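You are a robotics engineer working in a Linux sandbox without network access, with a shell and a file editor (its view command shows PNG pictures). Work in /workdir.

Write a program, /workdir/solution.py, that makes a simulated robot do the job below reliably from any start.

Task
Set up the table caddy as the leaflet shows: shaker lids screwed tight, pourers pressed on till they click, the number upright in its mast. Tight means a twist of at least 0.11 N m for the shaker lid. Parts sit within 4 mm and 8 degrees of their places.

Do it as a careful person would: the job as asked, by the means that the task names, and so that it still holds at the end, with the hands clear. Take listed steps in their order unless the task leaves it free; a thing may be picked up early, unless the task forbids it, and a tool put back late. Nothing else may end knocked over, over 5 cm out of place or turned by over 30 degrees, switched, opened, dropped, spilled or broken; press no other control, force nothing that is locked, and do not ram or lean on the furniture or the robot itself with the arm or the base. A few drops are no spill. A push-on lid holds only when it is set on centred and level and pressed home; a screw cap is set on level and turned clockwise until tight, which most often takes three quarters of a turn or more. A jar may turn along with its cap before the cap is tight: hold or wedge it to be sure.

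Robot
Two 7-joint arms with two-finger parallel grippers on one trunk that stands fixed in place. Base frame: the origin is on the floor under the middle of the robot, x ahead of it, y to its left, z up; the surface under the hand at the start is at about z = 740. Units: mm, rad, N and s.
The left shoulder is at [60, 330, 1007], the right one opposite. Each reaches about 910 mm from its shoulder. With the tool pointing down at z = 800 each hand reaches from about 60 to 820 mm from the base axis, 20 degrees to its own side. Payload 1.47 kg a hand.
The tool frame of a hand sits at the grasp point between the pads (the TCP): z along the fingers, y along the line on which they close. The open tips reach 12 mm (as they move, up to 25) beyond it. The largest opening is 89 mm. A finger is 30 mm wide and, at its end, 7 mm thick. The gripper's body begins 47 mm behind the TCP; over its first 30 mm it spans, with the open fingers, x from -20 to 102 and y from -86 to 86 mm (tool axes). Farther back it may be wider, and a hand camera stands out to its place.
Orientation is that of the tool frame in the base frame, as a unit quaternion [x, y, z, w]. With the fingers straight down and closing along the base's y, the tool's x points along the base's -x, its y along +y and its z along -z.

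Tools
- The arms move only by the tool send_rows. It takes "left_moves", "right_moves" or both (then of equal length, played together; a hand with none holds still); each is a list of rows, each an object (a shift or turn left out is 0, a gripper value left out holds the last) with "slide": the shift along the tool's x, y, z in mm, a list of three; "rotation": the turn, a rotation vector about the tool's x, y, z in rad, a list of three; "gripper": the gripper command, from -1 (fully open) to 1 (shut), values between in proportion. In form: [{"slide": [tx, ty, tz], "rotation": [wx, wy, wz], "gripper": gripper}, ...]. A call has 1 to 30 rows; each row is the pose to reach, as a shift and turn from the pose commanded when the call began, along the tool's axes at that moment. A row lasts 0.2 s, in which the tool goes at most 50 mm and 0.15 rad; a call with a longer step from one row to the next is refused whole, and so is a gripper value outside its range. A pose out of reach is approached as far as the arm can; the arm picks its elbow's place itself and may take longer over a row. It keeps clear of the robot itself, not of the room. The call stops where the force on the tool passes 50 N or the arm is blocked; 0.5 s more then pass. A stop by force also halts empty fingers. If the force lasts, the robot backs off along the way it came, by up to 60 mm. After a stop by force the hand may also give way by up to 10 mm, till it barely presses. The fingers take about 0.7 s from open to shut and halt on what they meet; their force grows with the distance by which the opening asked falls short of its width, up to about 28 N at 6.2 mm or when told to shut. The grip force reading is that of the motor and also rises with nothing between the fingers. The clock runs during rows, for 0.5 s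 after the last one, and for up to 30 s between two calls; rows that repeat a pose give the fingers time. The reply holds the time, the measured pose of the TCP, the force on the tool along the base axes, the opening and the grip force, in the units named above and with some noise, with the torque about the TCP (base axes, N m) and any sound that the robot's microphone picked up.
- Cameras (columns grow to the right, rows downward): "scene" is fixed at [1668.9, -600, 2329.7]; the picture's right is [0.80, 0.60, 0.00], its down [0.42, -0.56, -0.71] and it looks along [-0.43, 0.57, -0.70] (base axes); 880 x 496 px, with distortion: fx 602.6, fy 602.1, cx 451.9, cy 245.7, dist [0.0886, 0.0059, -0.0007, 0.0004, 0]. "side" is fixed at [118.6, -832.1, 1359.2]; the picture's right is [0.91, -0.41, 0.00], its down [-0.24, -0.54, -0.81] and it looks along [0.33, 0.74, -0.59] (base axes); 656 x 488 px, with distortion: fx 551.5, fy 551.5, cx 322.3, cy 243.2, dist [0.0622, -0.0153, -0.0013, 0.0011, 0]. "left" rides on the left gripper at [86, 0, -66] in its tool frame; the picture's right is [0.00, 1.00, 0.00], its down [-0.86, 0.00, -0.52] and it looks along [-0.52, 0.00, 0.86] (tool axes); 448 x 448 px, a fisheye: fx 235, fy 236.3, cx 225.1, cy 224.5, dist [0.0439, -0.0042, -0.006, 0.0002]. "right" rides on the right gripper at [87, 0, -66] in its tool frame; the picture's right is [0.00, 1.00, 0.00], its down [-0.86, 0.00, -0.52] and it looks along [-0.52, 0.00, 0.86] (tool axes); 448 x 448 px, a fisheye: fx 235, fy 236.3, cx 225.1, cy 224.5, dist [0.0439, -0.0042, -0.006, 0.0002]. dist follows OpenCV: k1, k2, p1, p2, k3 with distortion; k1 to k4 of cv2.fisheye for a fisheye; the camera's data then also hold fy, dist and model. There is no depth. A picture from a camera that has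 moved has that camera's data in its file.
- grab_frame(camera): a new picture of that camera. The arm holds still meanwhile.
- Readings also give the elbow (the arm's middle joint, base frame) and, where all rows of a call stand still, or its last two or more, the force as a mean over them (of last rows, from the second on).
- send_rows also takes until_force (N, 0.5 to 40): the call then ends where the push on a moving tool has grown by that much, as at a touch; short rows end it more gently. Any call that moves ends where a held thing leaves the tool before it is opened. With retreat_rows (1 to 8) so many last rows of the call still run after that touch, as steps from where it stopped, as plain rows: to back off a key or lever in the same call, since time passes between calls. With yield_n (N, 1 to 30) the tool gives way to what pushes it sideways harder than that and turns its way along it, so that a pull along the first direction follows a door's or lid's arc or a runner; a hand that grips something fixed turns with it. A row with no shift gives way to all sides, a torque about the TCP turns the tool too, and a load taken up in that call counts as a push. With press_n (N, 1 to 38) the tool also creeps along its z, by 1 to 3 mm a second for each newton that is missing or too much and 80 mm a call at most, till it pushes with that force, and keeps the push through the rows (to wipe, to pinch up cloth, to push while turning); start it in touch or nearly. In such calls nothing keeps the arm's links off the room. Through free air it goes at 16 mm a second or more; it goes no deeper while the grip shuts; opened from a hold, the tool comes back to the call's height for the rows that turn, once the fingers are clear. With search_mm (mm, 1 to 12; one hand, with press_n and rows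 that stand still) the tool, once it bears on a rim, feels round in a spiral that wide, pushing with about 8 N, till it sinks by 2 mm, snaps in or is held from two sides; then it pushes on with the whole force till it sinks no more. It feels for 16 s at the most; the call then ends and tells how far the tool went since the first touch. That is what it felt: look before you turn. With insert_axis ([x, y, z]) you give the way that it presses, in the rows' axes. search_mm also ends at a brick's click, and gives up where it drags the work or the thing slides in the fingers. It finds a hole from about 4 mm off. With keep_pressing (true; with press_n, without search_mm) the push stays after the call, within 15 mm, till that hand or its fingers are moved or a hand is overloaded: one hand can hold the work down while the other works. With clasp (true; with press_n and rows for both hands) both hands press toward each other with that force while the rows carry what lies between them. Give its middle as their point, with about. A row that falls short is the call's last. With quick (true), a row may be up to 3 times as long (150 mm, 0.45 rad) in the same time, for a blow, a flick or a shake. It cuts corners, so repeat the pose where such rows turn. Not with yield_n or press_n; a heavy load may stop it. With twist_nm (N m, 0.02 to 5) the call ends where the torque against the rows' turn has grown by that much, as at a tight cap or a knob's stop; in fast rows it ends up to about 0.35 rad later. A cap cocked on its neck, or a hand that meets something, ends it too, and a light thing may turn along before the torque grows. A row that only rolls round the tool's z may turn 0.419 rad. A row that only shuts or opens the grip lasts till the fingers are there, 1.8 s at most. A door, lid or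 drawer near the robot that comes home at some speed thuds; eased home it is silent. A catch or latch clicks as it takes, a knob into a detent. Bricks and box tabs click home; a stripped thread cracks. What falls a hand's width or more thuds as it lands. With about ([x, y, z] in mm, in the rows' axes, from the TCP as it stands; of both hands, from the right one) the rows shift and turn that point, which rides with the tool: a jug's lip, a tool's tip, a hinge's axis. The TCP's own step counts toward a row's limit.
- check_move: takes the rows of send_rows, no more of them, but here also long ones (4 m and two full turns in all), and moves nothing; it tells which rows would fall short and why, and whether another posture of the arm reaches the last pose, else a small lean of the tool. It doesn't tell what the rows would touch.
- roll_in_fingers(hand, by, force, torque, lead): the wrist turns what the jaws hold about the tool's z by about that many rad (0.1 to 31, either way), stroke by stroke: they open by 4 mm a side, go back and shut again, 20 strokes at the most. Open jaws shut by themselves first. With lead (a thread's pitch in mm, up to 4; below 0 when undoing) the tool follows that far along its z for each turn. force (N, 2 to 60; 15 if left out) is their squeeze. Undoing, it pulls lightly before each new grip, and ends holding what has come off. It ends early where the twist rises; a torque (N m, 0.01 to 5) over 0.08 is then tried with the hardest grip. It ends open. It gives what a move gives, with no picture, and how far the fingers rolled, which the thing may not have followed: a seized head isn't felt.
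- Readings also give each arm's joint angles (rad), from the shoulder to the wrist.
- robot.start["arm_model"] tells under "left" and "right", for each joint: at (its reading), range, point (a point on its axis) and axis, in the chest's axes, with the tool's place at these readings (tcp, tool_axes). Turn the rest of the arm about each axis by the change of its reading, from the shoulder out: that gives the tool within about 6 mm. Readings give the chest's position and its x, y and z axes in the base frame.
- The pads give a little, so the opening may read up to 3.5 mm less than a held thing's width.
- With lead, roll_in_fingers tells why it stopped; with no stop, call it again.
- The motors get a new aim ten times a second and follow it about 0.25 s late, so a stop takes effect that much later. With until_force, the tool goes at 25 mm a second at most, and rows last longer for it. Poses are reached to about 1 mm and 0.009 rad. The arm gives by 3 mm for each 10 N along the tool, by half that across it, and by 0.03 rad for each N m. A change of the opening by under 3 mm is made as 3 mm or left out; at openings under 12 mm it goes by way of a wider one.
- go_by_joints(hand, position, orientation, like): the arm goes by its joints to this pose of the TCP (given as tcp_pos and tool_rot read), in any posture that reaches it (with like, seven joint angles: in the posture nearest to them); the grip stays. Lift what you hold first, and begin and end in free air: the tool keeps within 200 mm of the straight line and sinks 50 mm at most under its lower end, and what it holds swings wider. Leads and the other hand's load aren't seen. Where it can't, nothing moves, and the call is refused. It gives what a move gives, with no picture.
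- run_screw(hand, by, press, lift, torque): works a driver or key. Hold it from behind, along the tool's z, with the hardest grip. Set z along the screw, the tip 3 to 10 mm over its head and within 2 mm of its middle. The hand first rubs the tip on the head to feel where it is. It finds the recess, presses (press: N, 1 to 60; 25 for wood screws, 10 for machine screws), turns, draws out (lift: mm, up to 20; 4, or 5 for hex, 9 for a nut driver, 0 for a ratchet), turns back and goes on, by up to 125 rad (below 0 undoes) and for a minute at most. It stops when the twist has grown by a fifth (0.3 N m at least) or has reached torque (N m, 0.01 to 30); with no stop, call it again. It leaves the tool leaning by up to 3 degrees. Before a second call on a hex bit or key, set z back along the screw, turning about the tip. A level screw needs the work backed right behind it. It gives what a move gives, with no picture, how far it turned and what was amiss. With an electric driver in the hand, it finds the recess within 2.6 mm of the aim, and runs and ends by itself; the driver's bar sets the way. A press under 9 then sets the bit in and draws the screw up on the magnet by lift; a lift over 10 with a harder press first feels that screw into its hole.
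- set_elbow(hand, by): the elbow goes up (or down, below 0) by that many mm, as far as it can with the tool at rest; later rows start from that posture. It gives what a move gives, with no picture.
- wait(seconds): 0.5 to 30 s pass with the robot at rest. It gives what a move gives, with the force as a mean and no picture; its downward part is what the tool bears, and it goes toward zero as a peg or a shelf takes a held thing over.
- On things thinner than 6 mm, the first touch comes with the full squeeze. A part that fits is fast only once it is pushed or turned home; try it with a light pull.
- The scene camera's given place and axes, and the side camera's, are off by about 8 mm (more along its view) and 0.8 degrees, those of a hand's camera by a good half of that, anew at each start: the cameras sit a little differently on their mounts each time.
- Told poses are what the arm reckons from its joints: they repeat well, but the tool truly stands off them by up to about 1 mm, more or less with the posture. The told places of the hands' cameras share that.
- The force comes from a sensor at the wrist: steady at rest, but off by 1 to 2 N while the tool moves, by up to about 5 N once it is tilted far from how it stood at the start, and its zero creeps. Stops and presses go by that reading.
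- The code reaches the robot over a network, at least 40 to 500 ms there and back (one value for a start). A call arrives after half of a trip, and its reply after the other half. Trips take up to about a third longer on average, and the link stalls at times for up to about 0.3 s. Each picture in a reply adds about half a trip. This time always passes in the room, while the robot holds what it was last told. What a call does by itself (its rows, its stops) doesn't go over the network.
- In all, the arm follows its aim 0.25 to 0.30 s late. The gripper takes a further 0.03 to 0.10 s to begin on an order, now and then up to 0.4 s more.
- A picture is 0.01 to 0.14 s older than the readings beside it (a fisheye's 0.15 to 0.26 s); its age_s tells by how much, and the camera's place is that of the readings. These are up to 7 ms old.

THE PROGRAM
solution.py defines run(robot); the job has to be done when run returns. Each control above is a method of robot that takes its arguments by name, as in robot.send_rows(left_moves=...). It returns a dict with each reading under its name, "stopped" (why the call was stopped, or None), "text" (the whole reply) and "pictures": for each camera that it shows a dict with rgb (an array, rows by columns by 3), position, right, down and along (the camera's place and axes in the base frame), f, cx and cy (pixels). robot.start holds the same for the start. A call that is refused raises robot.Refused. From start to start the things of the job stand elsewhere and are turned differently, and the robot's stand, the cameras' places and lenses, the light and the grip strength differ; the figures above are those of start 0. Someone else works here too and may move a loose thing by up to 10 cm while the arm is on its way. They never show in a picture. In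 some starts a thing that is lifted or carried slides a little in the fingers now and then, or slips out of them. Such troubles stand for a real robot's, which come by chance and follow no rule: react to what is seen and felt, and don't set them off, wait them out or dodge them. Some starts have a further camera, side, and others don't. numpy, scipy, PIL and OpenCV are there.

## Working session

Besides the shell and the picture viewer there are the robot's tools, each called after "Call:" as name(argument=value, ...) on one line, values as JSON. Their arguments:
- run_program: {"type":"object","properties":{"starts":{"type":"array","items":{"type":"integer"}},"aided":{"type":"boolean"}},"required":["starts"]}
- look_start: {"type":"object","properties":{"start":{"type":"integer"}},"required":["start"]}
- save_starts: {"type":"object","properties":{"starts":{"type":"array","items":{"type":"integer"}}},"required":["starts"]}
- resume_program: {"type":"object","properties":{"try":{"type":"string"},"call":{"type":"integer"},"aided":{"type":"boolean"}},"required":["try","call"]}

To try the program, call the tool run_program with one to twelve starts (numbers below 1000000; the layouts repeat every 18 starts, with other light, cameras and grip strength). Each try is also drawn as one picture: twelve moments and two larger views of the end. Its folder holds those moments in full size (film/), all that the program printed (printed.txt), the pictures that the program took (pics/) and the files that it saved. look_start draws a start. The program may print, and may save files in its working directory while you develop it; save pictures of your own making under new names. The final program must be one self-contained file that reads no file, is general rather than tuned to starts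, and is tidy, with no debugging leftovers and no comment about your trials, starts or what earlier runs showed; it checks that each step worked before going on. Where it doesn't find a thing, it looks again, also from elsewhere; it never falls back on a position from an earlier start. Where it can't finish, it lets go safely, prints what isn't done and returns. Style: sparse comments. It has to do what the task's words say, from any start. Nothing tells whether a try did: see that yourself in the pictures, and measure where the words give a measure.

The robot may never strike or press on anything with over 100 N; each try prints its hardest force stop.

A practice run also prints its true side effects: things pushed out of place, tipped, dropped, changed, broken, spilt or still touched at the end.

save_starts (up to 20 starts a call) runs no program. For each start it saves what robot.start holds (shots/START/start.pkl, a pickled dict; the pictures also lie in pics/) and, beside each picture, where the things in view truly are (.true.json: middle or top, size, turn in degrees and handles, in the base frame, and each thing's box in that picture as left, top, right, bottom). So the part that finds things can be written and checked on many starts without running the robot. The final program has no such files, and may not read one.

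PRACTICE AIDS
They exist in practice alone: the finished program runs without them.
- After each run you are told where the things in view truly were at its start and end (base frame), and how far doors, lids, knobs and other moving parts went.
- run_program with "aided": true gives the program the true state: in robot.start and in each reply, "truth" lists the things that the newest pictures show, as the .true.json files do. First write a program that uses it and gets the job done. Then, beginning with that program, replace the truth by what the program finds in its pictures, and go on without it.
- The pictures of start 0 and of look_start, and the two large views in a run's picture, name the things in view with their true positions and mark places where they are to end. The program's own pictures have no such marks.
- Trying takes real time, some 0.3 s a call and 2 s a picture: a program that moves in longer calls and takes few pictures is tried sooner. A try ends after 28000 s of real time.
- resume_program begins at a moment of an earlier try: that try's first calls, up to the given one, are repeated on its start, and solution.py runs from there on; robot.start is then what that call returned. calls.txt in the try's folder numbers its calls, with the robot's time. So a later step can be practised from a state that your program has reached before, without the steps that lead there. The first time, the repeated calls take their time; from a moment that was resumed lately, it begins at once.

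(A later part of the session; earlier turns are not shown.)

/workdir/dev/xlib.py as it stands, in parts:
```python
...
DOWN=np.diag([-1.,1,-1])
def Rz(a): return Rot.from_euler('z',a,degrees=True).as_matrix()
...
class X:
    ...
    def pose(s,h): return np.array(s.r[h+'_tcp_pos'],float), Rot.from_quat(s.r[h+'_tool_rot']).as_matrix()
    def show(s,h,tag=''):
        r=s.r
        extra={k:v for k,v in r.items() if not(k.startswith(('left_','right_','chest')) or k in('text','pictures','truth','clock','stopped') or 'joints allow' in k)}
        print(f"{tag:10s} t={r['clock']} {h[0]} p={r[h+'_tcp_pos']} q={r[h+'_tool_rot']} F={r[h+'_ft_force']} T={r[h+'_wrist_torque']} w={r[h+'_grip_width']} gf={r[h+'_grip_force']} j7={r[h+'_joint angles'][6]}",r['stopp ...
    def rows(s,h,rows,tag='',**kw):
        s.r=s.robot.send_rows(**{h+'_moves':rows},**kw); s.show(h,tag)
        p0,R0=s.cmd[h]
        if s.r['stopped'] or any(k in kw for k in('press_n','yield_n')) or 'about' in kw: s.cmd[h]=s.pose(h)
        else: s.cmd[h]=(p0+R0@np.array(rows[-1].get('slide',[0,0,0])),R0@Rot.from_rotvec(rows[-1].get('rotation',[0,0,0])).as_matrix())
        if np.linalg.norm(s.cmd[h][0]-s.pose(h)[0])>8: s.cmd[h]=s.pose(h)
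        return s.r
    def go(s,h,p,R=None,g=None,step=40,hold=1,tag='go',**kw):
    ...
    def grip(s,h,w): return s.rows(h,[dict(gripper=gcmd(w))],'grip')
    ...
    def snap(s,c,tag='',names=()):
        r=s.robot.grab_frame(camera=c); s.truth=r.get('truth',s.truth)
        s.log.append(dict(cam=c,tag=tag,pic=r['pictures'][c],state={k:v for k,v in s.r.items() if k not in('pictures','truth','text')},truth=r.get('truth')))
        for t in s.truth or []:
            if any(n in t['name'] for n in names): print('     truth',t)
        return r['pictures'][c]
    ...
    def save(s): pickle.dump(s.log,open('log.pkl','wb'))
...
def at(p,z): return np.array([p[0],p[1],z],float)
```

View /workdir/v/a.png

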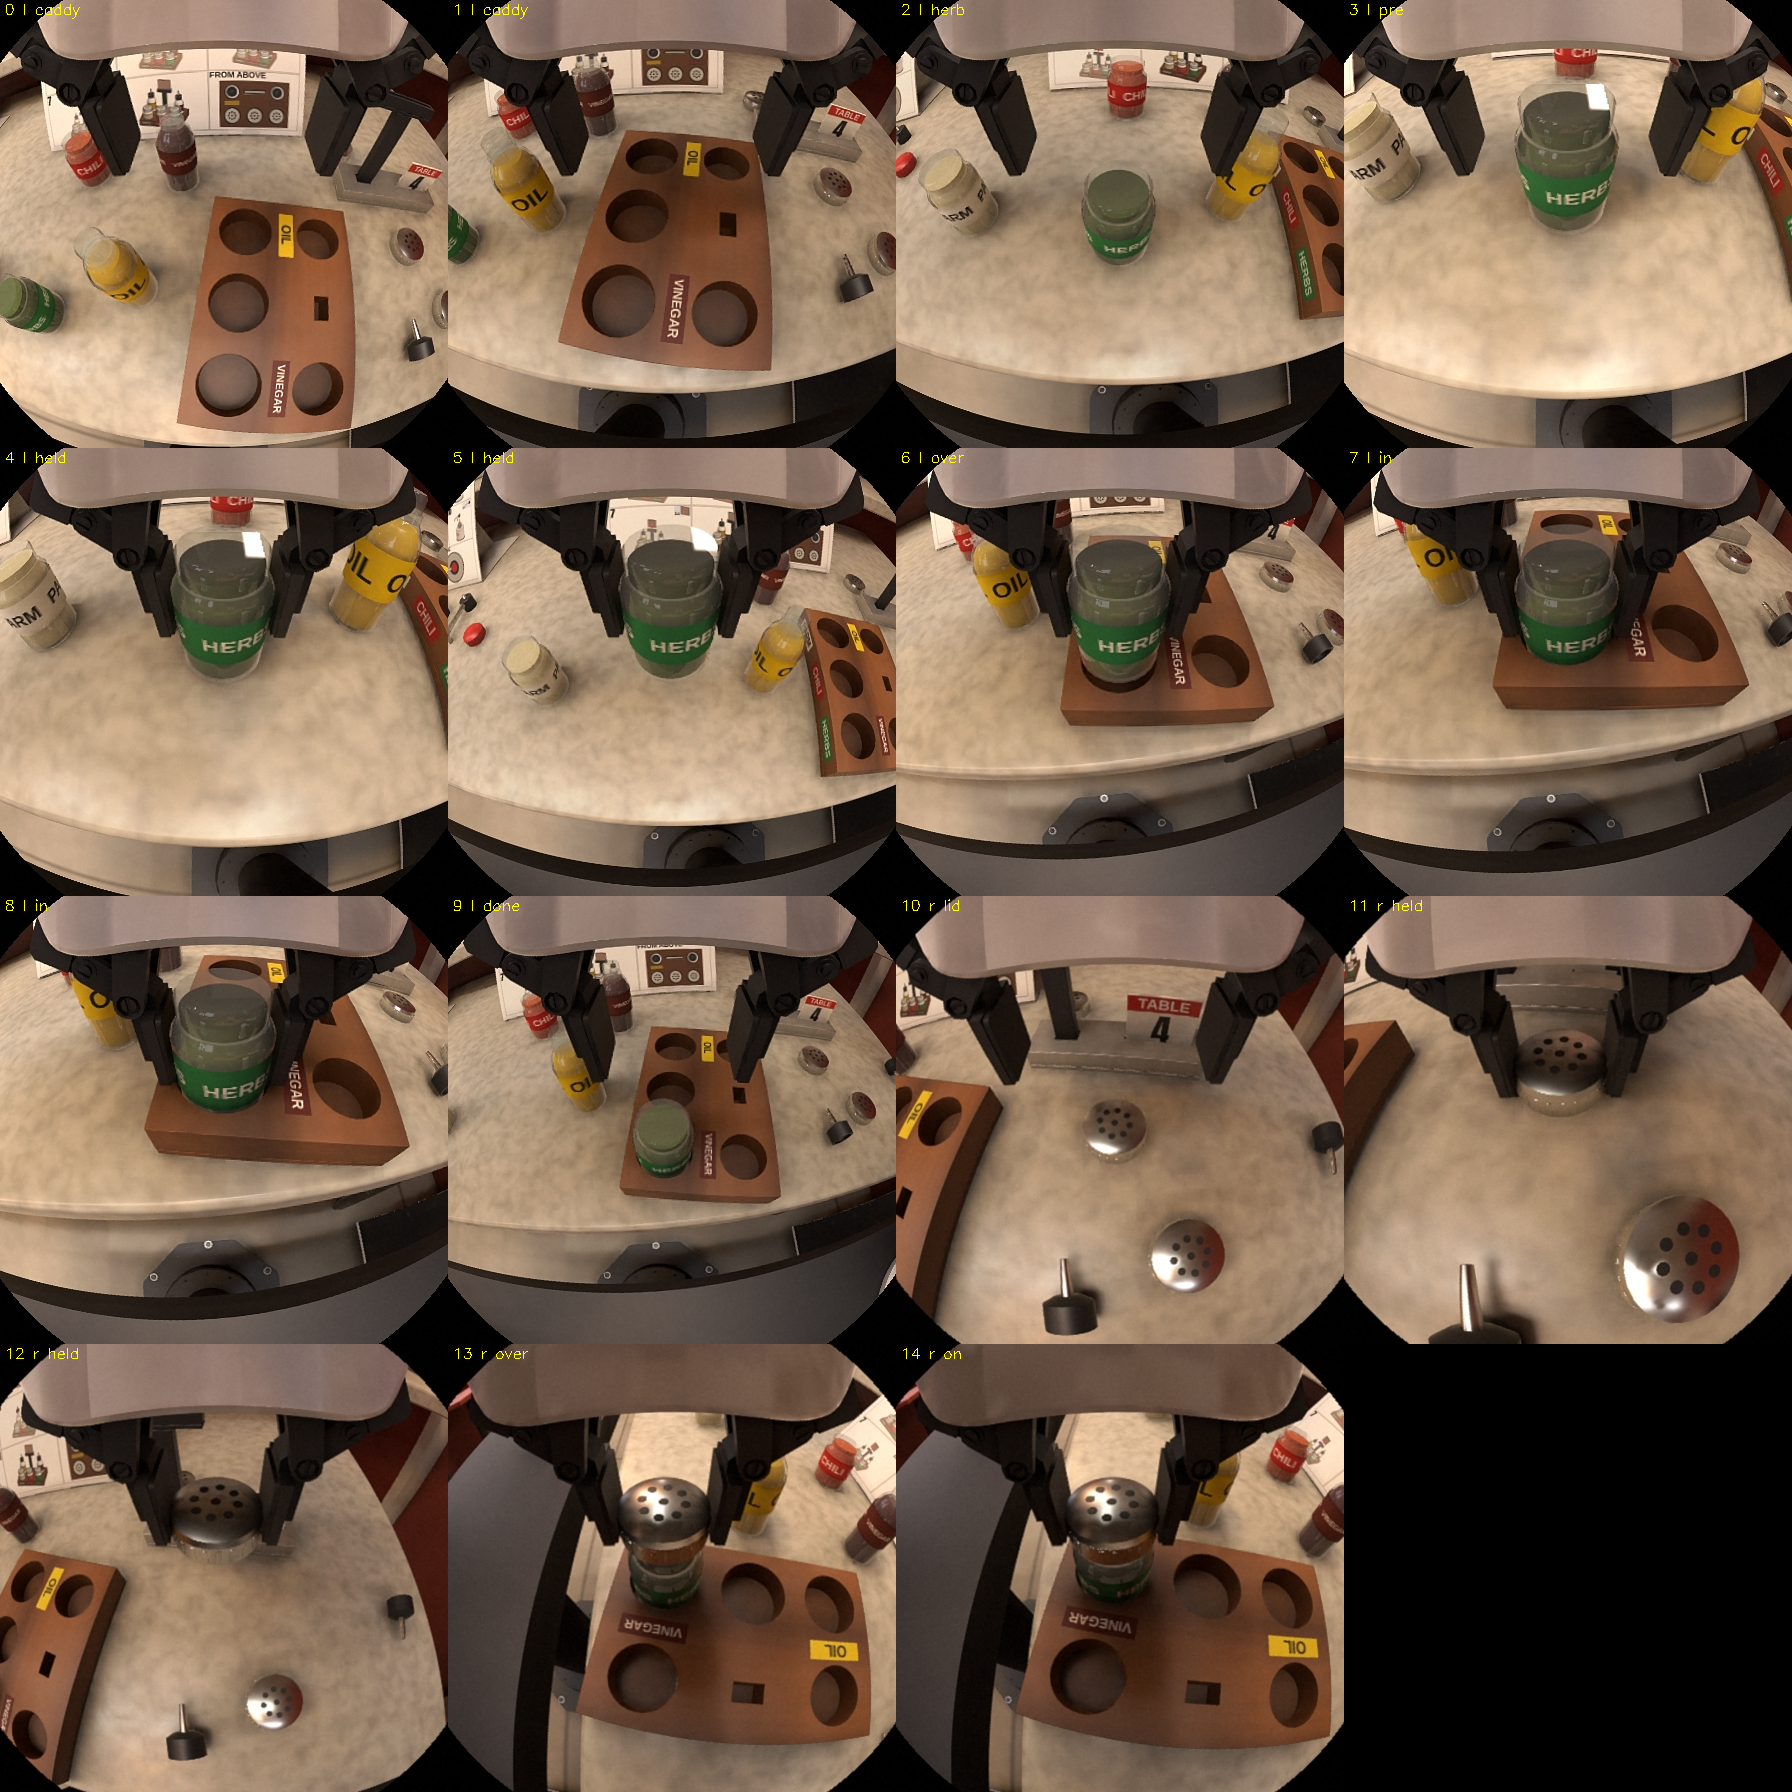

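```bash
cd /workdir; python3 - <<'E'
s=open('dev/xlib.py').read()
s=s.replace("""if any(n in t['name'] for n in names): print('     truth',t)""","""if any(n in t['name'] for n in names) and 'leaflet' not in t['name'] and (t['name'] not in('shaker lid',) or t['centre'][2]>752 or 'ALL' in names): print('       ',t['name'],t['centre'],'yaw',t['yaw'],'tilt',t['tilt'],t['foot_top_z'])""")
s=s.replace("""or 'joints allow' in k)}""","""or 'joints allow' in k or k.startswith('stopped in'))}""").replace("""r['stopped'] or ''""","""(r['stopped'] or '')[:110]""")
open('dev/xlib.py','w').write(s)
E
cat > dev/e3.py <<'E'
def run(robot):
    x=X(robot); h='right'; N=['lid','herb','caddy']
    def turn(a,step,**kw):
        n=int(np.ceil(abs(a)/step)); return x.rows(h,[dict(rotation=[0,0,a*(i+1)/n]) for i in range(n)],'turn',**kw)
    x.grip(h,60); x.snap(h,'open',N)
    turn(-3.0,.4); x.grip(h,0); x.snap(h,'shut',N)
    for i in range(5):
        turn(.7,.2,press_n=8,twist_nm=.2); x.snap(h,'t',N)
    x.grip(h,60); turn(-3.5,.4); x.grip(h,0); x.snap(h,'shut',N)
    for i in range(5):
        turn(.7,.2,press_n=8,twist_nm=.2); x.snap(h,'t',N)
    x.save()
E
cat dev/xlib.py dev/e3.py > solution.py
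```

```text
(no output)
```

Call:
resume_program(try="005_start0", call=50, aided=true)

```text
start 0: the program ran to its end; ended at 138 s after 29 calls; force stops 0; side effects: tc herb lid is still touched; picture: runs/006_start0/film.png
truly, at the start (base frame, mm): table caddy middle [349.0, -108.0, 756.0], turned 173.0 degrees; cheese shaker middle [357.0, 268.0, 777.0], turned 34.0 degrees; chili shaker middle [524.0, 119.0, 777.0], turned 66.0 degrees; herb shaker middle [332.0, 129.0, 777.0], turned -65.0 degrees; oil cruet middle [370.0, 25.0, 793.0], turned 67.0 degrees; vinegar cruet middle [510.0, -9.0, 793.0], turned -47.0 degrees; number mast middle [503.0, -245.0, 815.0], turned -96.0 degrees; table number card middle [494.0, -330.0, 776.0], turned -96.0 degrees; shaker lid middle [322.0, -335.0, 749.0], turned -35.0 degrees; shaker lid middle [577.0, -235.0, 749.0], turned 84.0 degrees; shaker lid middle [410.0, -291.0, 749.0], turned -101.0 degrees; pourer middle [300.0, -265.0, 755.0], turned 7.0 degrees; pourer middle [383.0, -478.0, 755.0], turned 168.0 degrees; caddy leaflet middle [692.0, 30.0, 873.0], turned -88.0 degrees; number holder middle [499.0, -290.0, 751.0], turned -96.0 degrees
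truly, at the end (base frame, mm): table caddy middle [345.0, -106.0, 756.0], turned 169.0 degrees; cheese shaker middle [357.0, 268.0, 777.0], turned 34.0 degrees; chili shaker middle [524.0, 119.0, 777.0], turned 66.0 degrees; herb shaker middle [286.0, -58.0, 785.0], turned -71.0 degrees; oil cruet middle [370.0, 25.0, 793.0], turned 67.0 degrees; vinegar cruet middle [510.0, -9.0, 793.0], turned -47.0 degrees; number mast middle [503.0, -245.0, 815.0], turned -96.0 degrees; table number card middle [494.0, -330.0, 776.0], turned -96.0 degrees; shaker lid middle [322.0, -335.0, 749.0], turned -35.0 degrees; shaker lid middle [577.0, -235.0, 749.0], turned 84.0 degrees; shaker lid middle [286.0, -58.0, 820.0], turned -52.0 degrees; pourer middle [300.0, -265.0, 755.0], turned 7.0 degrees; pourer middle [383.0, -478.0, 755.0], turned 168.0 degrees; pump knob middle [440.0, 435.0, 751.0], turned -90.0 degrees; number holder middle [499.0, -290.0, 751.0], turned -96.0 degrees; portion collar middle [340.0, 480.0, 746.0], turned -90.0 degrees
w 148.0 tilt 0 [813.0, 832.0]
grip       t=121.3 r p=[285.1, -59.7, 838.0] q=[-0.509, 0.861, 0.0, 0.0] F=[-0.1, 0.0, 0.4] T=[-0.01, -0.01, 0.0] w=60.0 gf=0.0 j7=2.566  
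turn       t=124.0 r p=[285.6, -59.3, 835.8] q=[0.754, 0.657, 0.002, 0.002] F=[0.3, -0.2, 0.3] T=[0.02, 0.07, 0.01] w=60.0 gf=0.0 j7=-0.672  
grip       t=125.8 r p=[285.5, -59.2, 835.7] q=[0.756, 0.655, 0.002, 0.003] F=[-0.2, 0.2, 0.1] T=[-0.05, -0.01, 0.01] w=46.7 gf=28.1 j7=-0.663  
        table caddy [345.0, -106.0, 756.0] yaw 169.0 tilt 0 [740.0, 772.0]
        herb shaker [286.0, -58.0, 785.0] yaw -70.0 tilt 0 [748.0, 822.0]
        shaker lid [286.0, -58.0, 823.0] yaw 148.0 tilt 0 [813.0, 832.0]
turn       t=128.1 r p=[285.4, -58.9, 835.3] q=[0.935, 0.356, 0.001, 0.003] F=[-3.6, -0.5, 7.3] T=[-0.09, 0.11, 0.04] w=46.7 gf=28.1 j7=0.017  
        table caddy [345.0, -106.0, 756.0] yaw 169.0 tilt 0 [740.0, 772.0]
        herb shaker [286.0, -58.0, 785.0] yaw -71.0 tilt 0 [748.0, 822.0]
        shaker lid [286.0, -58.0, 822.0] yaw 108.0 tilt 0 [813.0, 832.0]
turn       t=130.3 r p=[285.5, -58.7, 835.1] q=[1.0, 0.016, 0.002, 0.004] F=[-3.7, -0.5, 7.2] T=[-0.1, 0.13, 0.02] w=46.7 gf=28.1 j7=0.696  
        table caddy [345.0, -106.0, 756.0] yaw 169.0 tilt 0 [740.0, 772.0]
        herb shaker [286.0, -58.0, 785.0] yaw -70.0 tilt 0 [748.0, 822.0]
        shaker lid [286.0, -58.0, 822.0] yaw 68.0 tilt 0 [813.0, 831.0]
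turn       t=132.6 r p=[285.7, -58.6, 834.6] q=[0.944, -0.329, 0.002, 0.004] F=[-3.5, -0.3, 8.3] T=[-0.11, 0.17, 0.04] w=46.7 gf=28.1 j7=1.367  
        table caddy [345.0, -106.0, 756.0] yaw 169.0 tilt 0 [740.0, 772.0]
        herb shaker [286.0, -58.0, 785.0] yaw -71.0 tilt 0 [748.0, 822.0]
        shaker lid [286.0, -59.0, 822.0] yaw 28.0 tilt 0 [812.0, 831.0]
turn       t=134.7 r p=[285.6, -58.2, 833.7] q=[0.774, -0.633, 0.002, 0.001] F=[-2.1, 0.7, 6.9] T=[-0.09, 0.27, 0.03] w=46.7 gf=27.5 j7=2.021  
        table caddy [345.0, -106.0, 756.0] yaw 169.0 tilt 0 [740.0, 772.0]
        herb shaker [286.0, -58.0, 785.0] yaw -71.0 tilt 0 [748.0, 822.0]
        shaker lid [286.0, -58.0, 821.0] yaw -12.0 tilt 0 [812.0, 830.0]
turn       t=137.2 r p=[286.1, -58.2, 833.3] q=[-0.511, 0.86, -0.001, 0.0] F=[-2.6, 0.1, 8.1] T=[0.07, 0.21, 0.02] w=46.7 gf=28.0 j7=2.66  
        table caddy [345.0, -106.0, 756.0] yaw 169.0 tilt 0 [740.0, 772.0]
        herb shaker [286.0, -58.0, 785.0] yaw -71.0 tilt 0 [748.0, 822.0]
        shaker lid [286.0, -58.0, 820.0] yaw -52.0 tilt 0 [811.0, 830.0]
```

```bash
cd /workdir; cut -c1-330 runs/006*/printed.txt
```

```text
grip       t=102.5 r p=[286.0, -59.1, 840.1] q=[-0.705, 0.709, -0.002, 0.002] F=[0.0, 0.4, 0.2] T=[-0.08, 0.01, 0.01] w=60.5 gf=0.0 j7=2.04  
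        table caddy [345.0, -106.0, 756.0] yaw 169.0 tilt 0 [740.0, 772.0]
        herb shaker [286.0, -60.0, 785.0] yaw -67.0 tilt 0 [748.0, 822.0]
        shaker lid [286.0, -60.0, 825.0] yaw -11.0 tilt 0 [816.0, 834.0]
turn       t=105.6 r p=[286.1, -59.2, 839.9] q=[0.754, 0.657, 0.002, 0.002] F=[-0.1, -0.2, -0.4] T=[0.02, 0.0, 0.01] w=60.5 gf=0.0 j7=-0.696  
grip       t=107.7 r p=[286.2, -59.1, 840.0] q=[0.755, 0.655, 0.002, 0.001] F=[0.1, 0.0, -0.2] T=[-0.02, 0.04, 0.0] w=46.7 gf=27.7 j7=-0.695  
        table caddy [345.0, -106.0, 756.0] yaw 169.0 tilt 0 [740.0, 772.0]
        herb shaker [286.0, -60.0, 785.0] yaw -67.0 tilt 0 [748.0, 822.0]
        shaker lid [286.0, -60.0, 825.0] yaw -11.0 tilt 0 [816.0, 834.0]
turn       t=109.9 r p=[287.0, -59.3, 839.8] q=[0.934, 0.357, 0.004, 0.003] F=[-0.3, -1.7, 6.5] T=[-0.07, 0.07, 0.04] w=46.7 gf=28.4 j7=-0.012  
        table caddy [345.0, -106.0, 756.0] yaw 169.0 tilt 0 [740.0, 772.0]
        herb shaker [286.0, -60.0, 785.0] yaw -68.0 tilt 0 [748.0, 822.0]
        shaker lid [286.0, -60.0, 824.0] yaw -51.0 tilt 0 [815.0, 834.0]
turn       t=112.2 r p=[287.1, -59.3, 839.4] q=[1.0, 0.015, 0.004, 0.003] F=[0.4, -2.8, 7.2] T=[-0.15, 0.0, 0.04] w=46.7 gf=27.2 j7=0.66  
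        table caddy [345.0, -106.0, 756.0] yaw 169.0 tilt 0 [740.0, 772.0]
        herb shaker [286.0, -59.0, 785.0] yaw -69.0 tilt 0 [748.0, 822.0]
        shaker lid [286.0, -59.0, 824.0] yaw -91.0 tilt 0 [815.0, 833.0]
turn       t=114.3 r p=[286.8, -59.8, 838.6] q=[0.944, -0.33, 0.002, 0.002] F=[-0.1, -3.1, 7.8] T=[-0.16, 0.1, 0.02] w=46.7 gf=27.6 j7=1.314  
        table caddy [345.0, -106.0, 756.0] yaw 169.0 tilt 0 [740.0, 772.0]
        herb shaker [285.0, -58.0, 785.0] yaw -70.0 tilt 0 [748.0, 822.0]
        shaker lid [285.0, -58.0, 824.0] yaw -132.0 tilt 0 [814.0, 833.0]
turn       t=116.6 r p=[285.8, -60.0, 838.5] q=[0.773, -0.635, 0.003, 0.0] F=[-1.8, -2.0, 6.6] T=[-0.12, 0.23, 0.04] w=46.7 gf=27.4 j7=1.957  
        table caddy [345.0, -106.0, 756.0] yaw 169.0 tilt 0 [740.0, 772.0]
        herb shaker [286.0, -58.0, 785.0] yaw -70.0 tilt 0 [748.0, 822.0]
        shaker lid [285.0, -58.0, 823.0] yaw -172.0 tilt 0 [814.0, 832.0]
turn       t=119.0 r p=[285.1, -59.6, 837.9] q=[-0.51, 0.86, -0.001, 0.0] F=[-3.6, -3.3, 7.2] T=[-0.13, 0.16, 0.03] w=46.7 gf=27.6 j7=2.566  
        table caddy [345.0, -106.0, 756.0] yaw 169.0 tilt 0 [740.0, 772.0]
        herb shaker [286.0, -58.0, 785.0] yaw -70.0 tilt 0 [748.0, 822.0]
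        shaker lid [286.0, -58.0, 823.0] yaw 148.0 tilt 0 [813.0, 832.0]
grip       t=121.3 r p=[285.1, -59.7, 838.0] q=[-0.509, 0.861, 0.0, 0.0] F=[-0.1, 0.0, 0.4] T=[-0.01, -0.01, 0.0] w=60.0 gf=0.0 j7=2.566  
turn       t=124.0 r p=[285.6, -59.3, 835.8] q=[0.754, 0.657, 0.002, 0.002] F=[0.3, -0.2, 0.3] T=[0.02, 0.07, 0.01] w=60.0 gf=0.0 j7=-0.672  
grip       t=125.8 r p=[285.5, -59.2, 835.7] q=[0.756, 0.655, 0.002, 0.003] F=[-0.2, 0.2, 0.1] T=[-0.05, -0.01, 0.01] w=46.7 gf=28.1 j7=-0.663  
        table caddy [345.0, -106.0, 756.0] yaw 169.0 tilt 0 [740.0, 772.0]
        herb shaker [286.0, -58.0, 785.0] yaw -70.0 tilt 0 [748.0, 822.0]
        shaker lid [286.0, -58.0, 823.0] yaw 148.0 tilt 0 [813.0, 832.0]
turn       t=128.1 r p=[285.4, -58.9, 835.3] q=[0.935, 0.356, 0.001, 0.003] F=[-3.6, -0.5, 7.3] T=[-0.09, 0.11, 0.04] w=46.7 gf=28.1 j7=0.017  
        table caddy [345.0, -106.0, 756.0] yaw 169.0 tilt 0 [740.0, 772.0]
        herb shaker [286.0, -58.0, 785.0] yaw -71.0 tilt 0 [748.0, 822.0]
        shaker lid [286.0, -58.0, 822.0] yaw 108.0 tilt 0 [813.0, 832.0]
turn       t=130.3 r p=[285.5, -58.7, 835.1] q=[1.0, 0.016, 0.002, 0.004] F=[-3.7, -0.5, 7.2] T=[-0.1, 0.13, 0.02] w=46.7 gf=28.1 j7=0.696  
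        table caddy [345.0, -106.0, 756.0] yaw 169.0 tilt 0 [740.0, 772.0]
        herb shaker [286.0, -58.0, 785.0] yaw -70.0 tilt 0 [748.0, 822.0]
        shaker lid [286.0, -58.0, 822.0] yaw 68.0 tilt 0 [813.0, 831.0]
turn       t=132.6 r p=[285.7, -58.6, 834.6] q=[0.944, -0.329, 0.002, 0.004] F=[-3.5, -0.3, 8.3] T=[-0.11, 0.17, 0.04] w=46.7 gf=28.1 j7=1.367  
        table caddy [345.0, -106.0, 756.0] yaw 169.0 tilt 0 [740.0, 772.0]
        herb shaker [286.0, -58.0, 785.0] yaw -71.0 tilt 0 [748.0, 822.0]
        shaker lid [286.0, -59.0, 822.0] yaw 28.0 tilt 0 [812.0, 831.0]
turn       t=134.7 r p=[285.6, -58.2, 833.7] q=[0.774, -0.633, 0.002, 0.001] F=[-2.1, 0.7, 6.9] T=[-0.09, 0.27, 0.03] w=46.7 gf=27.5 j7=2.021  
        table caddy [345.0, -106.0, 756.0] yaw 169.0 tilt 0 [740.0, 772.0]
        herb shaker [286.0, -58.0, 785.0] yaw -71.0 tilt 0 [748.0, 822.0]
        shaker lid [286.0, -58.0, 821.0] yaw -12.0 tilt 0 [812.0, 830.0]
turn       t=137.2 r p=[286.1, -58.2, 833.3] q=[-0.511, 0.86, -0.001, 0.0] F=[-2.6, 0.1, 8.1] T=[0.07, 0.21, 0.02] w=46.7 gf=28.0 j7=2.66  
        table caddy [345.0, -106.0, 756.0] yaw 169.0 tilt 0 [740.0, 772.0]
        herb shaker [286.0, -58.0, 785.0] yaw -71.0 tilt 0 [748.0, 822.0]
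        shaker lid [286.0, -58.0, 820.0] yaw -52.0 tilt 0 [811.0, 830.0]
```

```bash
cd /workdir; cat > dev/e3.py <<'E'
def run(robot):
    x=X(robot); h='right'; N=['lid','herb']
    def turn(a,step,**kw):
        n=int(np.ceil(abs(a)/step)); return x.rows(h,[dict(rotation=[0,0,a*(i+1)/n]) for i in range(n)],'turn',**kw)
    x.grip(h,60); turn(-3.5,.4); x.grip(h,0); x.snap(h,'shut',N)
    for i in range(7):
        turn(.4,.1,press_n=8,twist_nm=.2); x.snap(h,'t',N)
    for f in (15,25):
      for i in range(2):
        turn(.2,.05,press_n=f,twist_nm=.2); x.snap(h,'t',N)
    x.grip(h,60); x.snap(h,'t',N)
    x.go(h,at(x.cmd[h][0],900)); x.snap(h,'t',N)
    x.save()
E
cat dev/xlib.py dev/e3.py > solution.py; tail -3 runs/006*/calls.txt
```

```text
77 135.2 s grab_frame
78 137.2 s send_rows
79 137.6 s grab_frame
```

Call:
resume_program(try="006_start0", call=78, aided=true)

```text
start 0: the program ran to its end; ended at 173 s after 30 calls; force stops 0; side effects: none; picture: runs/007_start0/film.png
truly, at the start (base frame, mm): table caddy middle [349.0, -108.0, 756.0], turned 173.0 degrees; cheese shaker middle [357.0, 268.0, 777.0], turned 34.0 degrees; chili shaker middle [524.0, 119.0, 777.0], turned 66.0 degrees; herb shaker middle [332.0, 129.0, 777.0], turned -65.0 degrees; oil cruet middle [370.0, 25.0, 793.0], turned 67.0 degrees; vinegar cruet middle [510.0, -9.0, 793.0], turned -47.0 degrees; number mast middle [503.0, -245.0, 815.0], turned -96.0 degrees; table number card middle [494.0, -330.0, 776.0], turned -96.0 degrees; shaker lid middle [322.0, -335.0, 749.0], turned -35.0 degrees; shaker lid middle [577.0, -235.0, 749.0], turned 84.0 degrees; shaker lid middle [410.0, -291.0, 749.0], turned -101.0 degrees; pourer middle [300.0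, -265.0, 755.0], turned 7.0 degrees; pourer middle [383.0, -478.0, 755.0], turned 168.0 degrees; caddy leaflet middle [692.0, 30.0, 873.0], turned -88.0 degrees; number holder middle [499.0, -290.0, 751.0], turned -96.0 degrees
truly, at the end (base frame, mm): table caddy middle [345.0, -106.0, 756.0], turned 169.0 degrees; cheese shaker middle [357.0, 268.0, 777.0], turned 34.0 degrees; chili shaker middle [524.0, 119.0, 777.0], turned 66.0 degrees; herb shaker middle [285.0, -58.0, 785.0], turned -105.0 degrees; oil cruet middle [370.0, 25.0, 793.0], turned 67.0 degrees; vinegar cruet middle [510.0, -9.0, 793.0], turned -47.0 degrees; number mast middle [503.0, -245.0, 815.0], turned -96.0 degrees; table number card middle [494.0, -330.0, 776.0], turned -96.0 degrees; shaker lid middle [322.0, -335.0, 749.0], turned -35.0 degrees; shaker lid middle [577.0, -235.0, 749.0], turned 84.0 degrees; shaker lid middle [285.0, -58.0, 819.0], turned 135.0 degrees; pourer middle [300.0, -265.0, 755.0], turned 7.0 degrees; pourer middle [383.0, -478.0, 755.0], turned 168.0 degrees; pump knob middle [440.0, 435.0, 751.0], turned -90.0 degrees; portion collar middle [340.0, 480.0, 746.0], turned -90.0 degrees; number holder middle [499.0, -290.0, 751.0], turned -96.0 degrees
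.0, -58.0, 785.0] yaw -75.0 tilt 0 [748.0, 822.0]
        shaker lid [285.0, -58.0, 819.0] yaw 170.0 tilt 0 [810.0, 828.0]
turn       t=159.7 r p=[285.6, -58.3, 828.9] q=[0.777, -0.63, 0.002, 0.001] F=[-4.1, -2.1, 8.9] T=[-0.02, 0.11, 0.15] w=46.7 gf=27.4 j7=2.063  
        herb shaker [285.0, -58.0, 785.0] yaw -96.0 tilt 0 [748.0, 822.0]
        shaker lid [286.0, -58.0, 819.0] yaw 148.0 tilt 0 [810.0, 828.0]
turn       t=162.3 r p=[285.7, -57.9, 825.6] q=[0.708, -0.706, 0.0, 0.001] F=[-5.4, -2.5, 11.6] T=[-0.04, 0.03, 0.09] w=46.5 gf=25.9 j7=2.264  
        herb shaker [285.0, -58.0, 785.0] yaw -97.0 tilt 0 [748.0, 822.0]
        shaker lid [286.0, -58.0, 819.0] yaw 143.0 tilt 0 [810.0, 828.0]
turn       t=164.4 r p=[285.4, -58.2, 825.5] q=[-0.677, 0.736, -0.002, -0.002] F=[0.2, -0.3, 0.0] T=[-0.01, 0.06, 0.0] w=46.5 gf=26.1 j7=2.346 stopped in row 3 (right hand): the torque grew by the amount asked; the commanded pose is now the measured one 
        herb shaker [285.0, -58.0, 785.0] yaw -101.0 tilt 0 [748.0, 822.0]
        shaker lid [285.0, -58.0, 819.0] yaw 139.0 tilt 0 [810.0, 828.0]
turn       t=166.3 r p=[285.3, -57.8, 825.3] q=[-0.663, 0.748, -0.002, -0.002] F=[0.0, -0.2, -0.1] T=[0.02, 0.01, 0.01] w=46.5 gf=26.7 j7=2.386 stopped in row 3 (right hand): the torque grew by the amount asked; the commanded pose is now the measured one 
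        herb shaker [285.0, -58.0, 785.0] yaw -103.0 tilt 0 [748.0, 822.0]
        shaker lid [285.0, -58.0, 819.0] yaw 137.0 tilt 0 [810.0, 828.0]
turn       t=168.2 r p=[284.8, -57.7, 825.2] q=[-0.649, 0.761, -0.003, -0.003] F=[-0.5, -0.2, 0.6] T=[-0.03, 0.07, 0.01] w=46.0 gf=26.4 j7=2.426 stopped in row 3 (right hand): the torque grew by the amount asked; the commanded pose is now the measured one 
        herb shaker [285.0, -58.0, 785.0] yaw -105.0 tilt 0 [748.0, 822.0]
        shaker lid [285.0, -58.0, 819.0] yaw 135.0 tilt 0 [810.0, 828.0]
grip       t=170.1 r p=[284.9, -57.6, 825.2] q=[-0.649, 0.761, -0.002, -0.003] F=[0.3, -0.1, 0.1] T=[0.0, 0.06, 0.02] w=60.5 gf=0.0 j7=2.424  
        herb shaker [285.0, -58.0, 785.0] yaw -105.0 tilt 0 [748.0, 822.0]
        shaker lid [285.0, -58.0, 819.0] yaw 135.0 tilt 0 [810.0, 828.0]
go         t=172.2 r p=[285.4, -58.1, 900.1] q=[-0.649, 0.761, -0.002, -0.003] F=[0.1, -0.4, 0.0] T=[0.03, 0.04, 0.01] w=60.5 gf=0.1 j7=2.328  
        herb shaker [285.0, -58.0, 785.0] yaw -105.0 tilt 0 [748.0, 822.0]
        shaker lid [285.0, -58.0, 819.0] yaw 135.0 tilt 0 [810.0, 828.0]
```

```bash
cd /workdir; cut -c1-330 runs/007*/printed.txt
```

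```text
grip       t=139.0 r p=[286.2, -58.5, 833.2] q=[-0.51, 0.86, -0.001, 0.0] F=[0.0, 0.1, 0.3] T=[-0.04, 0.04, -0.01] w=60.0 gf=0.1 j7=2.658  
turn       t=141.7 r p=[285.8, -60.0, 830.4] q=[0.754, 0.657, 0.001, 0.002] F=[0.3, 0.1, 0.6] T=[-0.05, 0.06, 0.0] w=60.0 gf=0.1 j7=-0.651  
grip       t=143.7 r p=[286.0, -59.4, 830.7] q=[0.755, 0.656, 0.001, 0.003] F=[-0.4, -0.3, -0.1] T=[0.01, -0.02, 0.0] w=46.7 gf=27.9 j7=-0.648  
        herb shaker [286.0, -59.0, 785.0] yaw -70.0 tilt 0 [748.0, 822.0]
        shaker lid [286.0, -59.0, 821.0] yaw -52.0 tilt 0 [811.0, 830.0]
turn       t=145.9 r p=[285.9, -58.7, 830.1] q=[0.871, 0.491, 0.001, 0.005] F=[-2.5, -2.9, 8.2] T=[-0.05, 0.1, 0.02] w=46.7 gf=27.9 j7=-0.243  
        herb shaker [286.0, -58.0, 785.0] yaw -71.0 tilt 0 [748.0, 822.0]
        shaker lid [286.0, -58.0, 820.0] yaw -75.0 tilt 0 [811.0, 830.0]
turn       t=148.2 r p=[285.7, -58.6, 829.8] q=[0.951, 0.31, 0.002, 0.004] F=[-3.0, -2.6, 8.0] T=[-0.08, 0.03, 0.02] w=46.7 gf=28.2 j7=0.141  
        herb shaker [286.0, -58.0, 785.0] yaw -71.0 tilt 0 [748.0, 822.0]
        shaker lid [286.0, -58.0, 820.0] yaw -98.0 tilt 0 [811.0, 829.0]
turn       t=150.3 r p=[285.9, -58.9, 829.7] q=[0.993, 0.114, 0.003, 0.003] F=[-3.0, -2.1, 7.7] T=[-0.15, -0.04, 0.03] w=46.7 gf=27.5 j7=0.532  
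        herb shaker [286.0, -58.0, 785.0] yaw -71.0 tilt 0 [748.0, 822.0]
        shaker lid [286.0, -58.0, 820.0] yaw -121.0 tilt 0 [810.0, 829.0]
turn       t=152.6 r p=[285.9, -58.9, 829.5] q=[0.996, -0.085, 0.003, 0.002] F=[-2.6, 0.2, 4.8] T=[-0.08, 0.08, 0.02] w=46.7 gf=27.7 j7=0.918  
        herb shaker [286.0, -58.0, 785.0] yaw -71.0 tilt 0 [748.0, 822.0]
        shaker lid [286.0, -58.0, 820.0] yaw -144.0 tilt 0 [810.0, 829.0]
turn       t=154.8 r p=[286.1, -59.2, 829.3] q=[0.959, -0.283, 0.001, 0.001] F=[-2.4, -0.5, 5.2] T=[-0.1, 0.08, 0.04] w=46.7 gf=27.9 j7=1.3  
        herb shaker [286.0, -58.0, 785.0] yaw -72.0 tilt 0 [748.0, 822.0]
        shaker lid [286.0, -59.0, 819.0] yaw -167.0 tilt 0 [810.0, 829.0]
turn       t=157.1 r p=[285.5, -58.4, 829.0] q=[0.886, -0.464, 0.003, 0.001] F=[-4.1, -1.4, 8.7] T=[-0.15, 0.21, 0.14] w=46.7 gf=27.3 j7=1.688  
        herb shaker [285.0, -58.0, 785.0] yaw -75.0 tilt 0 [748.0, 822.0]
        shaker lid [285.0, -58.0, 819.0] yaw 170.0 tilt 0 [810.0, 828.0]
turn       t=159.7 r p=[285.6, -58.3, 828.9] q=[0.777, -0.63, 0.002, 0.001] F=[-4.1, -2.1, 8.9] T=[-0.02, 0.11, 0.15] w=46.7 gf=27.4 j7=2.063  
        herb shaker [285.0, -58.0, 785.0] yaw -96.0 tilt 0 [748.0, 822.0]
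        shaker lid [286.0, -58.0, 819.0] yaw 148.0 tilt 0 [810.0, 828.0]
turn       t=162.3 r p=[285.7, -57.9, 825.6] q=[0.708, -0.706, 0.0, 0.001] F=[-5.4, -2.5, 11.6] T=[-0.04, 0.03, 0.09] w=46.5 gf=25.9 j7=2.264  
        herb shaker [285.0, -58.0, 785.0] yaw -97.0 tilt 0 [748.0, 822.0]
        shaker lid [286.0, -58.0, 819.0] yaw 143.0 tilt 0 [810.0, 828.0]
turn       t=164.4 r p=[285.4, -58.2, 825.5] q=[-0.677, 0.736, -0.002, -0.002] F=[0.2, -0.3, 0.0] T=[-0.01, 0.06, 0.0] w=46.5 gf=26.1 j7=2.346 stopped in row 3 (right hand): the torque grew by the amount asked; the commanded pose is now the measured one 
        herb shaker [285.0, -58.0, 785.0] yaw -101.0 tilt 0 [748.0, 822.0]
        shaker lid [285.0, -58.0, 819.0] yaw 139.0 tilt 0 [810.0, 828.0]
turn       t=166.3 r p=[285.3, -57.8, 825.3] q=[-0.663, 0.748, -0.002, -0.002] F=[0.0, -0.2, -0.1] T=[0.02, 0.01, 0.01] w=46.5 gf=26.7 j7=2.386 stopped in row 3 (right hand): the torque grew by the amount asked; the commanded pose is now the measured one 
        herb shaker [285.0, -58.0, 785.0] yaw -103.0 tilt 0 [748.0, 822.0]
        shaker lid [285.0, -58.0, 819.0] yaw 137.0 tilt 0 [810.0, 828.0]
turn       t=168.2 r p=[284.8, -57.7, 825.2] q=[-0.649, 0.761, -0.003, -0.003] F=[-0.5, -0.2, 0.6] T=[-0.03, 0.07, 0.01] w=46.0 gf=26.4 j7=2.426 stopped in row 3 (right hand): the torque grew by the amount asked; the commanded pose is now the measured one 
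        herb shaker [285.0, -58.0, 785.0] yaw -105.0 tilt 0 [748.0, 822.0]
        shaker lid [285.0, -58.0, 819.0] yaw 135.0 tilt 0 [810.0, 828.0]
grip       t=170.1 r p=[284.9, -57.6, 825.2] q=[-0.649, 0.761, -0.002, -0.003] F=[0.3, -0.1, 0.1] T=[0.0, 0.06, 0.02] w=60.5 gf=0.0 j7=2.424  
        herb shaker [285.0, -58.0, 785.0] yaw -105.0 tilt 0 [748.0, 822.0]
        shaker lid [285.0, -58.0, 819.0] yaw 135.0 tilt 0 [810.0, 828.0]
go         t=172.2 r p=[285.4, -58.1, 900.1] q=[-0.649, 0.761, -0.002, -0.003] F=[0.1, -0.4, 0.0] T=[0.03, 0.04, 0.01] w=60.5 gf=0.1 j7=2.328  
        herb shaker [285.0, -58.0, 785.0] yaw -105.0 tilt 0 [748.0, 822.0]
        shaker lid [285.0, -58.0, 819.0] yaw 135.0 tilt 0 [810.0, 828.0]
```

```bash
cd /workdir; grep -n "15[0-9]\.\|14[0-9]\." runs/007*/calls.txt; cat > dev/e3.py <<'E'
def run(robot):
    x=X(robot); h='right'; N=['lid','herb']
    def turn(a,step,hold=0,tilt=0,**kw):
        n=int(np.ceil(abs(a)/step)); rows=[dict(rotation=[tilt,0,a*(i+1)/n]) for i in range(n)]
        return x.rows(h,rows+[rows[-1]]*hold,'turn',**kw)
    x.grip(h,60); x.cmd[h]=x.pose(h); turn(-3.,.4); x.go(h,[286,-58.4,832],Rz(-100)@DOWN); x.grip(h,0); x.snap(h,'shut',N)
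    for f in (3,3,6,8,10,12,14):
        turn(.3,.05,press_n=f); x.snap(h,'t',N)
    x.grip(h,60); x.cmd[h]=x.pose(h); x.go(h,[286,-58.4,832],Rz(-100)@DOWN); x.grip(h,0); x.snap(h,'shut',N)
    for k in range(3):
        turn(.2,.05,tilt=.02,press_n=8); x.snap(h,'t',N)
    x.grip(h,60); x.cmd[h]=x.pose(h); x.go(h,[286,-58.4,832],Rz(-100)@DOWN); x.grip(h,0); x.snap(h,'shut',N)
    for dz in (2,1,1,1,1,2,2):
        x.go(h,x.cmd[h][0]-[0,0,dz],hold=2)
    x.snap(h,'t',N)
    x.grip(h,60); x.cmd[h]=x.pose(h); x.go(h,[286,-58.4,832],Rz(-100)@DOWN); x.grip(h,0); x.snap(h,'shut',N)
    for dz in (2,1,1,1):
        x.go(h,x.cmd[h][0]-[0,0,dz],hold=2); turn(.15,.075);  x.snap(h,'t',N)
    x.grip(h,60); x.snap(h,'t',N)
    x.go(h,at(x.cmd[h][0],900)); x.snap(h,'t',N)
    x.save()
E
cat dev/xlib.py dev/e3.py > solution.py
```

```text
80:80 141.7 s send_rows
81:81 143.7 s send_rows
82:82 144.1 s grab_frame
83:83 145.9 s send_rows
84:84 146.3 s grab_frame
85:85 148.2 s send_rows
86:86 148.5 s grab_frame
87:87 150.3 s send_rows
88:88 150.7 s grab_frame
89:89 152.6 s send_rows
90:90 153.0 s grab_frame
91:91 154.8 s send_rows
92:92 155.2 s grab_frame
93:93 157.1 s send_rows
94:94 157.4 s grab_frame
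95:95 159.7 s send_rows
```

Call:
resume_program(try="007_start0", call=91, aided=true)

```text
start 0: the program ran to its end; ended at 240 s after 61 calls; force stops 0; side effects: none; picture: runs/008_start0/film.png
truly, at the start (base frame, mm): table caddy middle [349.0, -108.0, 756.0], turned 173.0 degrees; cheese shaker middle [357.0, 268.0, 777.0], turned 34.0 degrees; chili shaker middle [524.0, 119.0, 777.0], turned 66.0 degrees; herb shaker middle [332.0, 129.0, 777.0], turned -65.0 degrees; oil cruet middle [370.0, 25.0, 793.0], turned 67.0 degrees; vinegar cruet middle [510.0, -9.0, 793.0], turned -47.0 degrees; number mast middle [503.0, -245.0, 815.0], turned -96.0 degrees; table number card middle [494.0, -330.0, 776.0], turned -96.0 degrees; shaker lid middle [322.0, -335.0, 749.0], turned -35.0 degrees; shaker lid middle [577.0, -235.0, 749.0], turned 84.0 degrees; shaker lid middle [410.0, -291.0, 749.0], turned -101.0 degrees; pourer middle [300.0, -265.0, 755.0], turned 7.0 degrees; pourer middle [383.0, -478.0, 755.0], turned 168.0 degrees; caddy leaflet middle [692.0, 30.0, 873.0], turned -88.0 degrees; number holder middle [499.0, -290.0, 751.0], turned -96.0 degrees
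truly, at the end (base frame, mm): table caddy middle [345.0, -106.0, 756.0], turned 169.0 degrees; cheese shaker middle [357.0, 268.0, 777.0], turned 34.0 degrees; chili shaker middle [524.0, 119.0, 777.0], turned 66.0 degrees; herb shaker middle [284.0, -58.0, 785.0], turned 137.0 degrees; oil cruet middle [370.0, 25.0, 793.0], turned 67.0 degrees; vinegar cruet middle [510.0, -9.0, 793.0], turned -47.0 degrees; number mast middle [503.0, -245.0, 815.0], turned -96.0 degrees; table number card middle [494.0, -330.0, 776.0], turned -96.0 degrees; shaker lid middle [322.0, -335.0, 749.0], turned -35.0 degrees; shaker lid middle [577.0, -235.0, 749.0], turned 84.0 degrees; shaker lid middle [284.0, -58.0, 819.0], turned 14.0 degrees; pourer middle [300.0, -265.0, 755.0], turned 7.0 degrees; pourer middle [383.0, -478.0, 755.0], turned 168.0 degrees; pump knob middle [440.0, 435.0, 751.0], turned -90.0 degrees; portion collar middle [340.0, 480.0, 746.0], turned -90.0 degrees; number holder middle [499.0, -290.0, 751.0], turned -96.0 degrees
0, 0.11, 0.02] w=48.1 gf=27.4 j7=-0.597  
        herb shaker [284.0, -58.0, 785.0] yaw 171.0 tilt 0 [748.0, 822.0]
        shaker lid [284.0, -58.0, 819.0] yaw 48.0 tilt 0 [810.0, 828.0]
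go         t=223.4 r p=[284.4, -58.3, 821.7] q=[0.767, 0.642, -0.004, -0.002] F=[-1.6, -2.0, 5.6] T=[-0.05, 0.03, -0.02] w=48.1 gf=27.6 j7=-0.597  
turn       t=224.7 r p=[284.1, -57.9, 821.9] q=[0.811, 0.586, -0.004, 0.0] F=[-2.8, -2.4, 6.9] T=[0.01, 0.19, 0.08] w=48.1 gf=28.3 j7=-0.449  
        herb shaker [284.0, -58.0, 785.0] yaw 163.0 tilt 0 [748.0, 822.0]
        shaker lid [284.0, -58.0, 819.0] yaw 40.0 tilt 0 [810.0, 829.0]
go         t=226.7 r p=[284.7, -57.7, 821.8] q=[0.811, 0.586, -0.004, 0.0] F=[-3.2, -2.2, 8.2] T=[0.06, 0.29, 0.09] w=48.1 gf=27.3 j7=-0.45  
turn       t=228.0 r p=[284.3, -57.9, 821.5] q=[0.853, 0.522, -0.004, 0.0] F=[-4.1, -2.7, 9.6] T=[0.03, 0.31, 0.13] w=48.1 gf=27.9 j7=-0.302  
        herb shaker [284.0, -58.0, 785.0] yaw 154.0 tilt 0 [748.0, 822.0]
        shaker lid [284.0, -58.0, 819.0] yaw 31.0 tilt 0 [810.0, 828.0]
go         t=230.2 r p=[284.7, -57.7, 821.5] q=[0.853, 0.522, -0.004, 0.0] F=[-3.6, -2.5, 10.3] T=[0.06, 0.31, 0.08] w=48.1 gf=27.9 j7=-0.302  
turn       t=231.6 r p=[285.0, -57.7, 821.8] q=[0.889, 0.457, -0.002, -0.001] F=[-1.7, -2.6, 10.1] T=[0.01, 0.26, 0.06] w=48.1 gf=27.7 j7=-0.154  
        herb shaker [285.0, -57.0, 785.0] yaw 146.0 tilt 0 [748.0, 822.0]
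        shaker lid [284.0, -57.0, 819.0] yaw 22.0 tilt 0 [810.0, 828.0]
go         t=233.6 r p=[285.0, -57.6, 821.9] q=[0.889, 0.457, -0.003, 0.0] F=[-1.5, -2.6, 10.1] T=[0.01, 0.25, 0.06] w=48.1 gf=27.5 j7=-0.15  
turn       t=234.9 r p=[284.6, -57.8, 821.8] q=[0.921, 0.39, -0.002, -0.001] F=[-3.6, -4.4, 12.7] T=[0.13, 0.27, 0.17] w=48.1 gf=28.4 j7=-0.01  
        herb shaker [284.0, -57.0, 785.0] yaw 137.0 tilt 0 [748.0, 822.0]
        shaker lid [284.0, -57.0, 819.0] yaw 14.0 tilt 0 [810.0, 828.0]
grip       t=237.1 r p=[284.5, -57.8, 821.8] q=[0.921, 0.39, -0.002, 0.0] F=[0.0, -0.1, 0.0] T=[-0.01, 0.01, 0.01] w=60.0 gf=0.1 j7=-0.009  
        herb shaker [284.0, -58.0, 785.0] yaw 137.0 tilt 0 [748.0, 822.0]
        shaker lid [284.0, -58.0, 819.0] yaw 14.0 tilt 0 [810.0, 828.0]
go         t=239.4 r p=[284.2, -58.0, 899.5] q=[0.921, 0.39, -0.002, 0.0] F=[0.0, 0.1, -0.3] T=[-0.04, 0.0, 0.02] w=60.0 gf=0.0 j7=-0.072  
        herb shaker [284.0, -58.0, 785.0] yaw 137.0 tilt 0 [748.0, 822.0]
        shaker lid [284.0, -58.0, 819.0] yaw 14.0 tilt 0 [810.0, 828.0]
```

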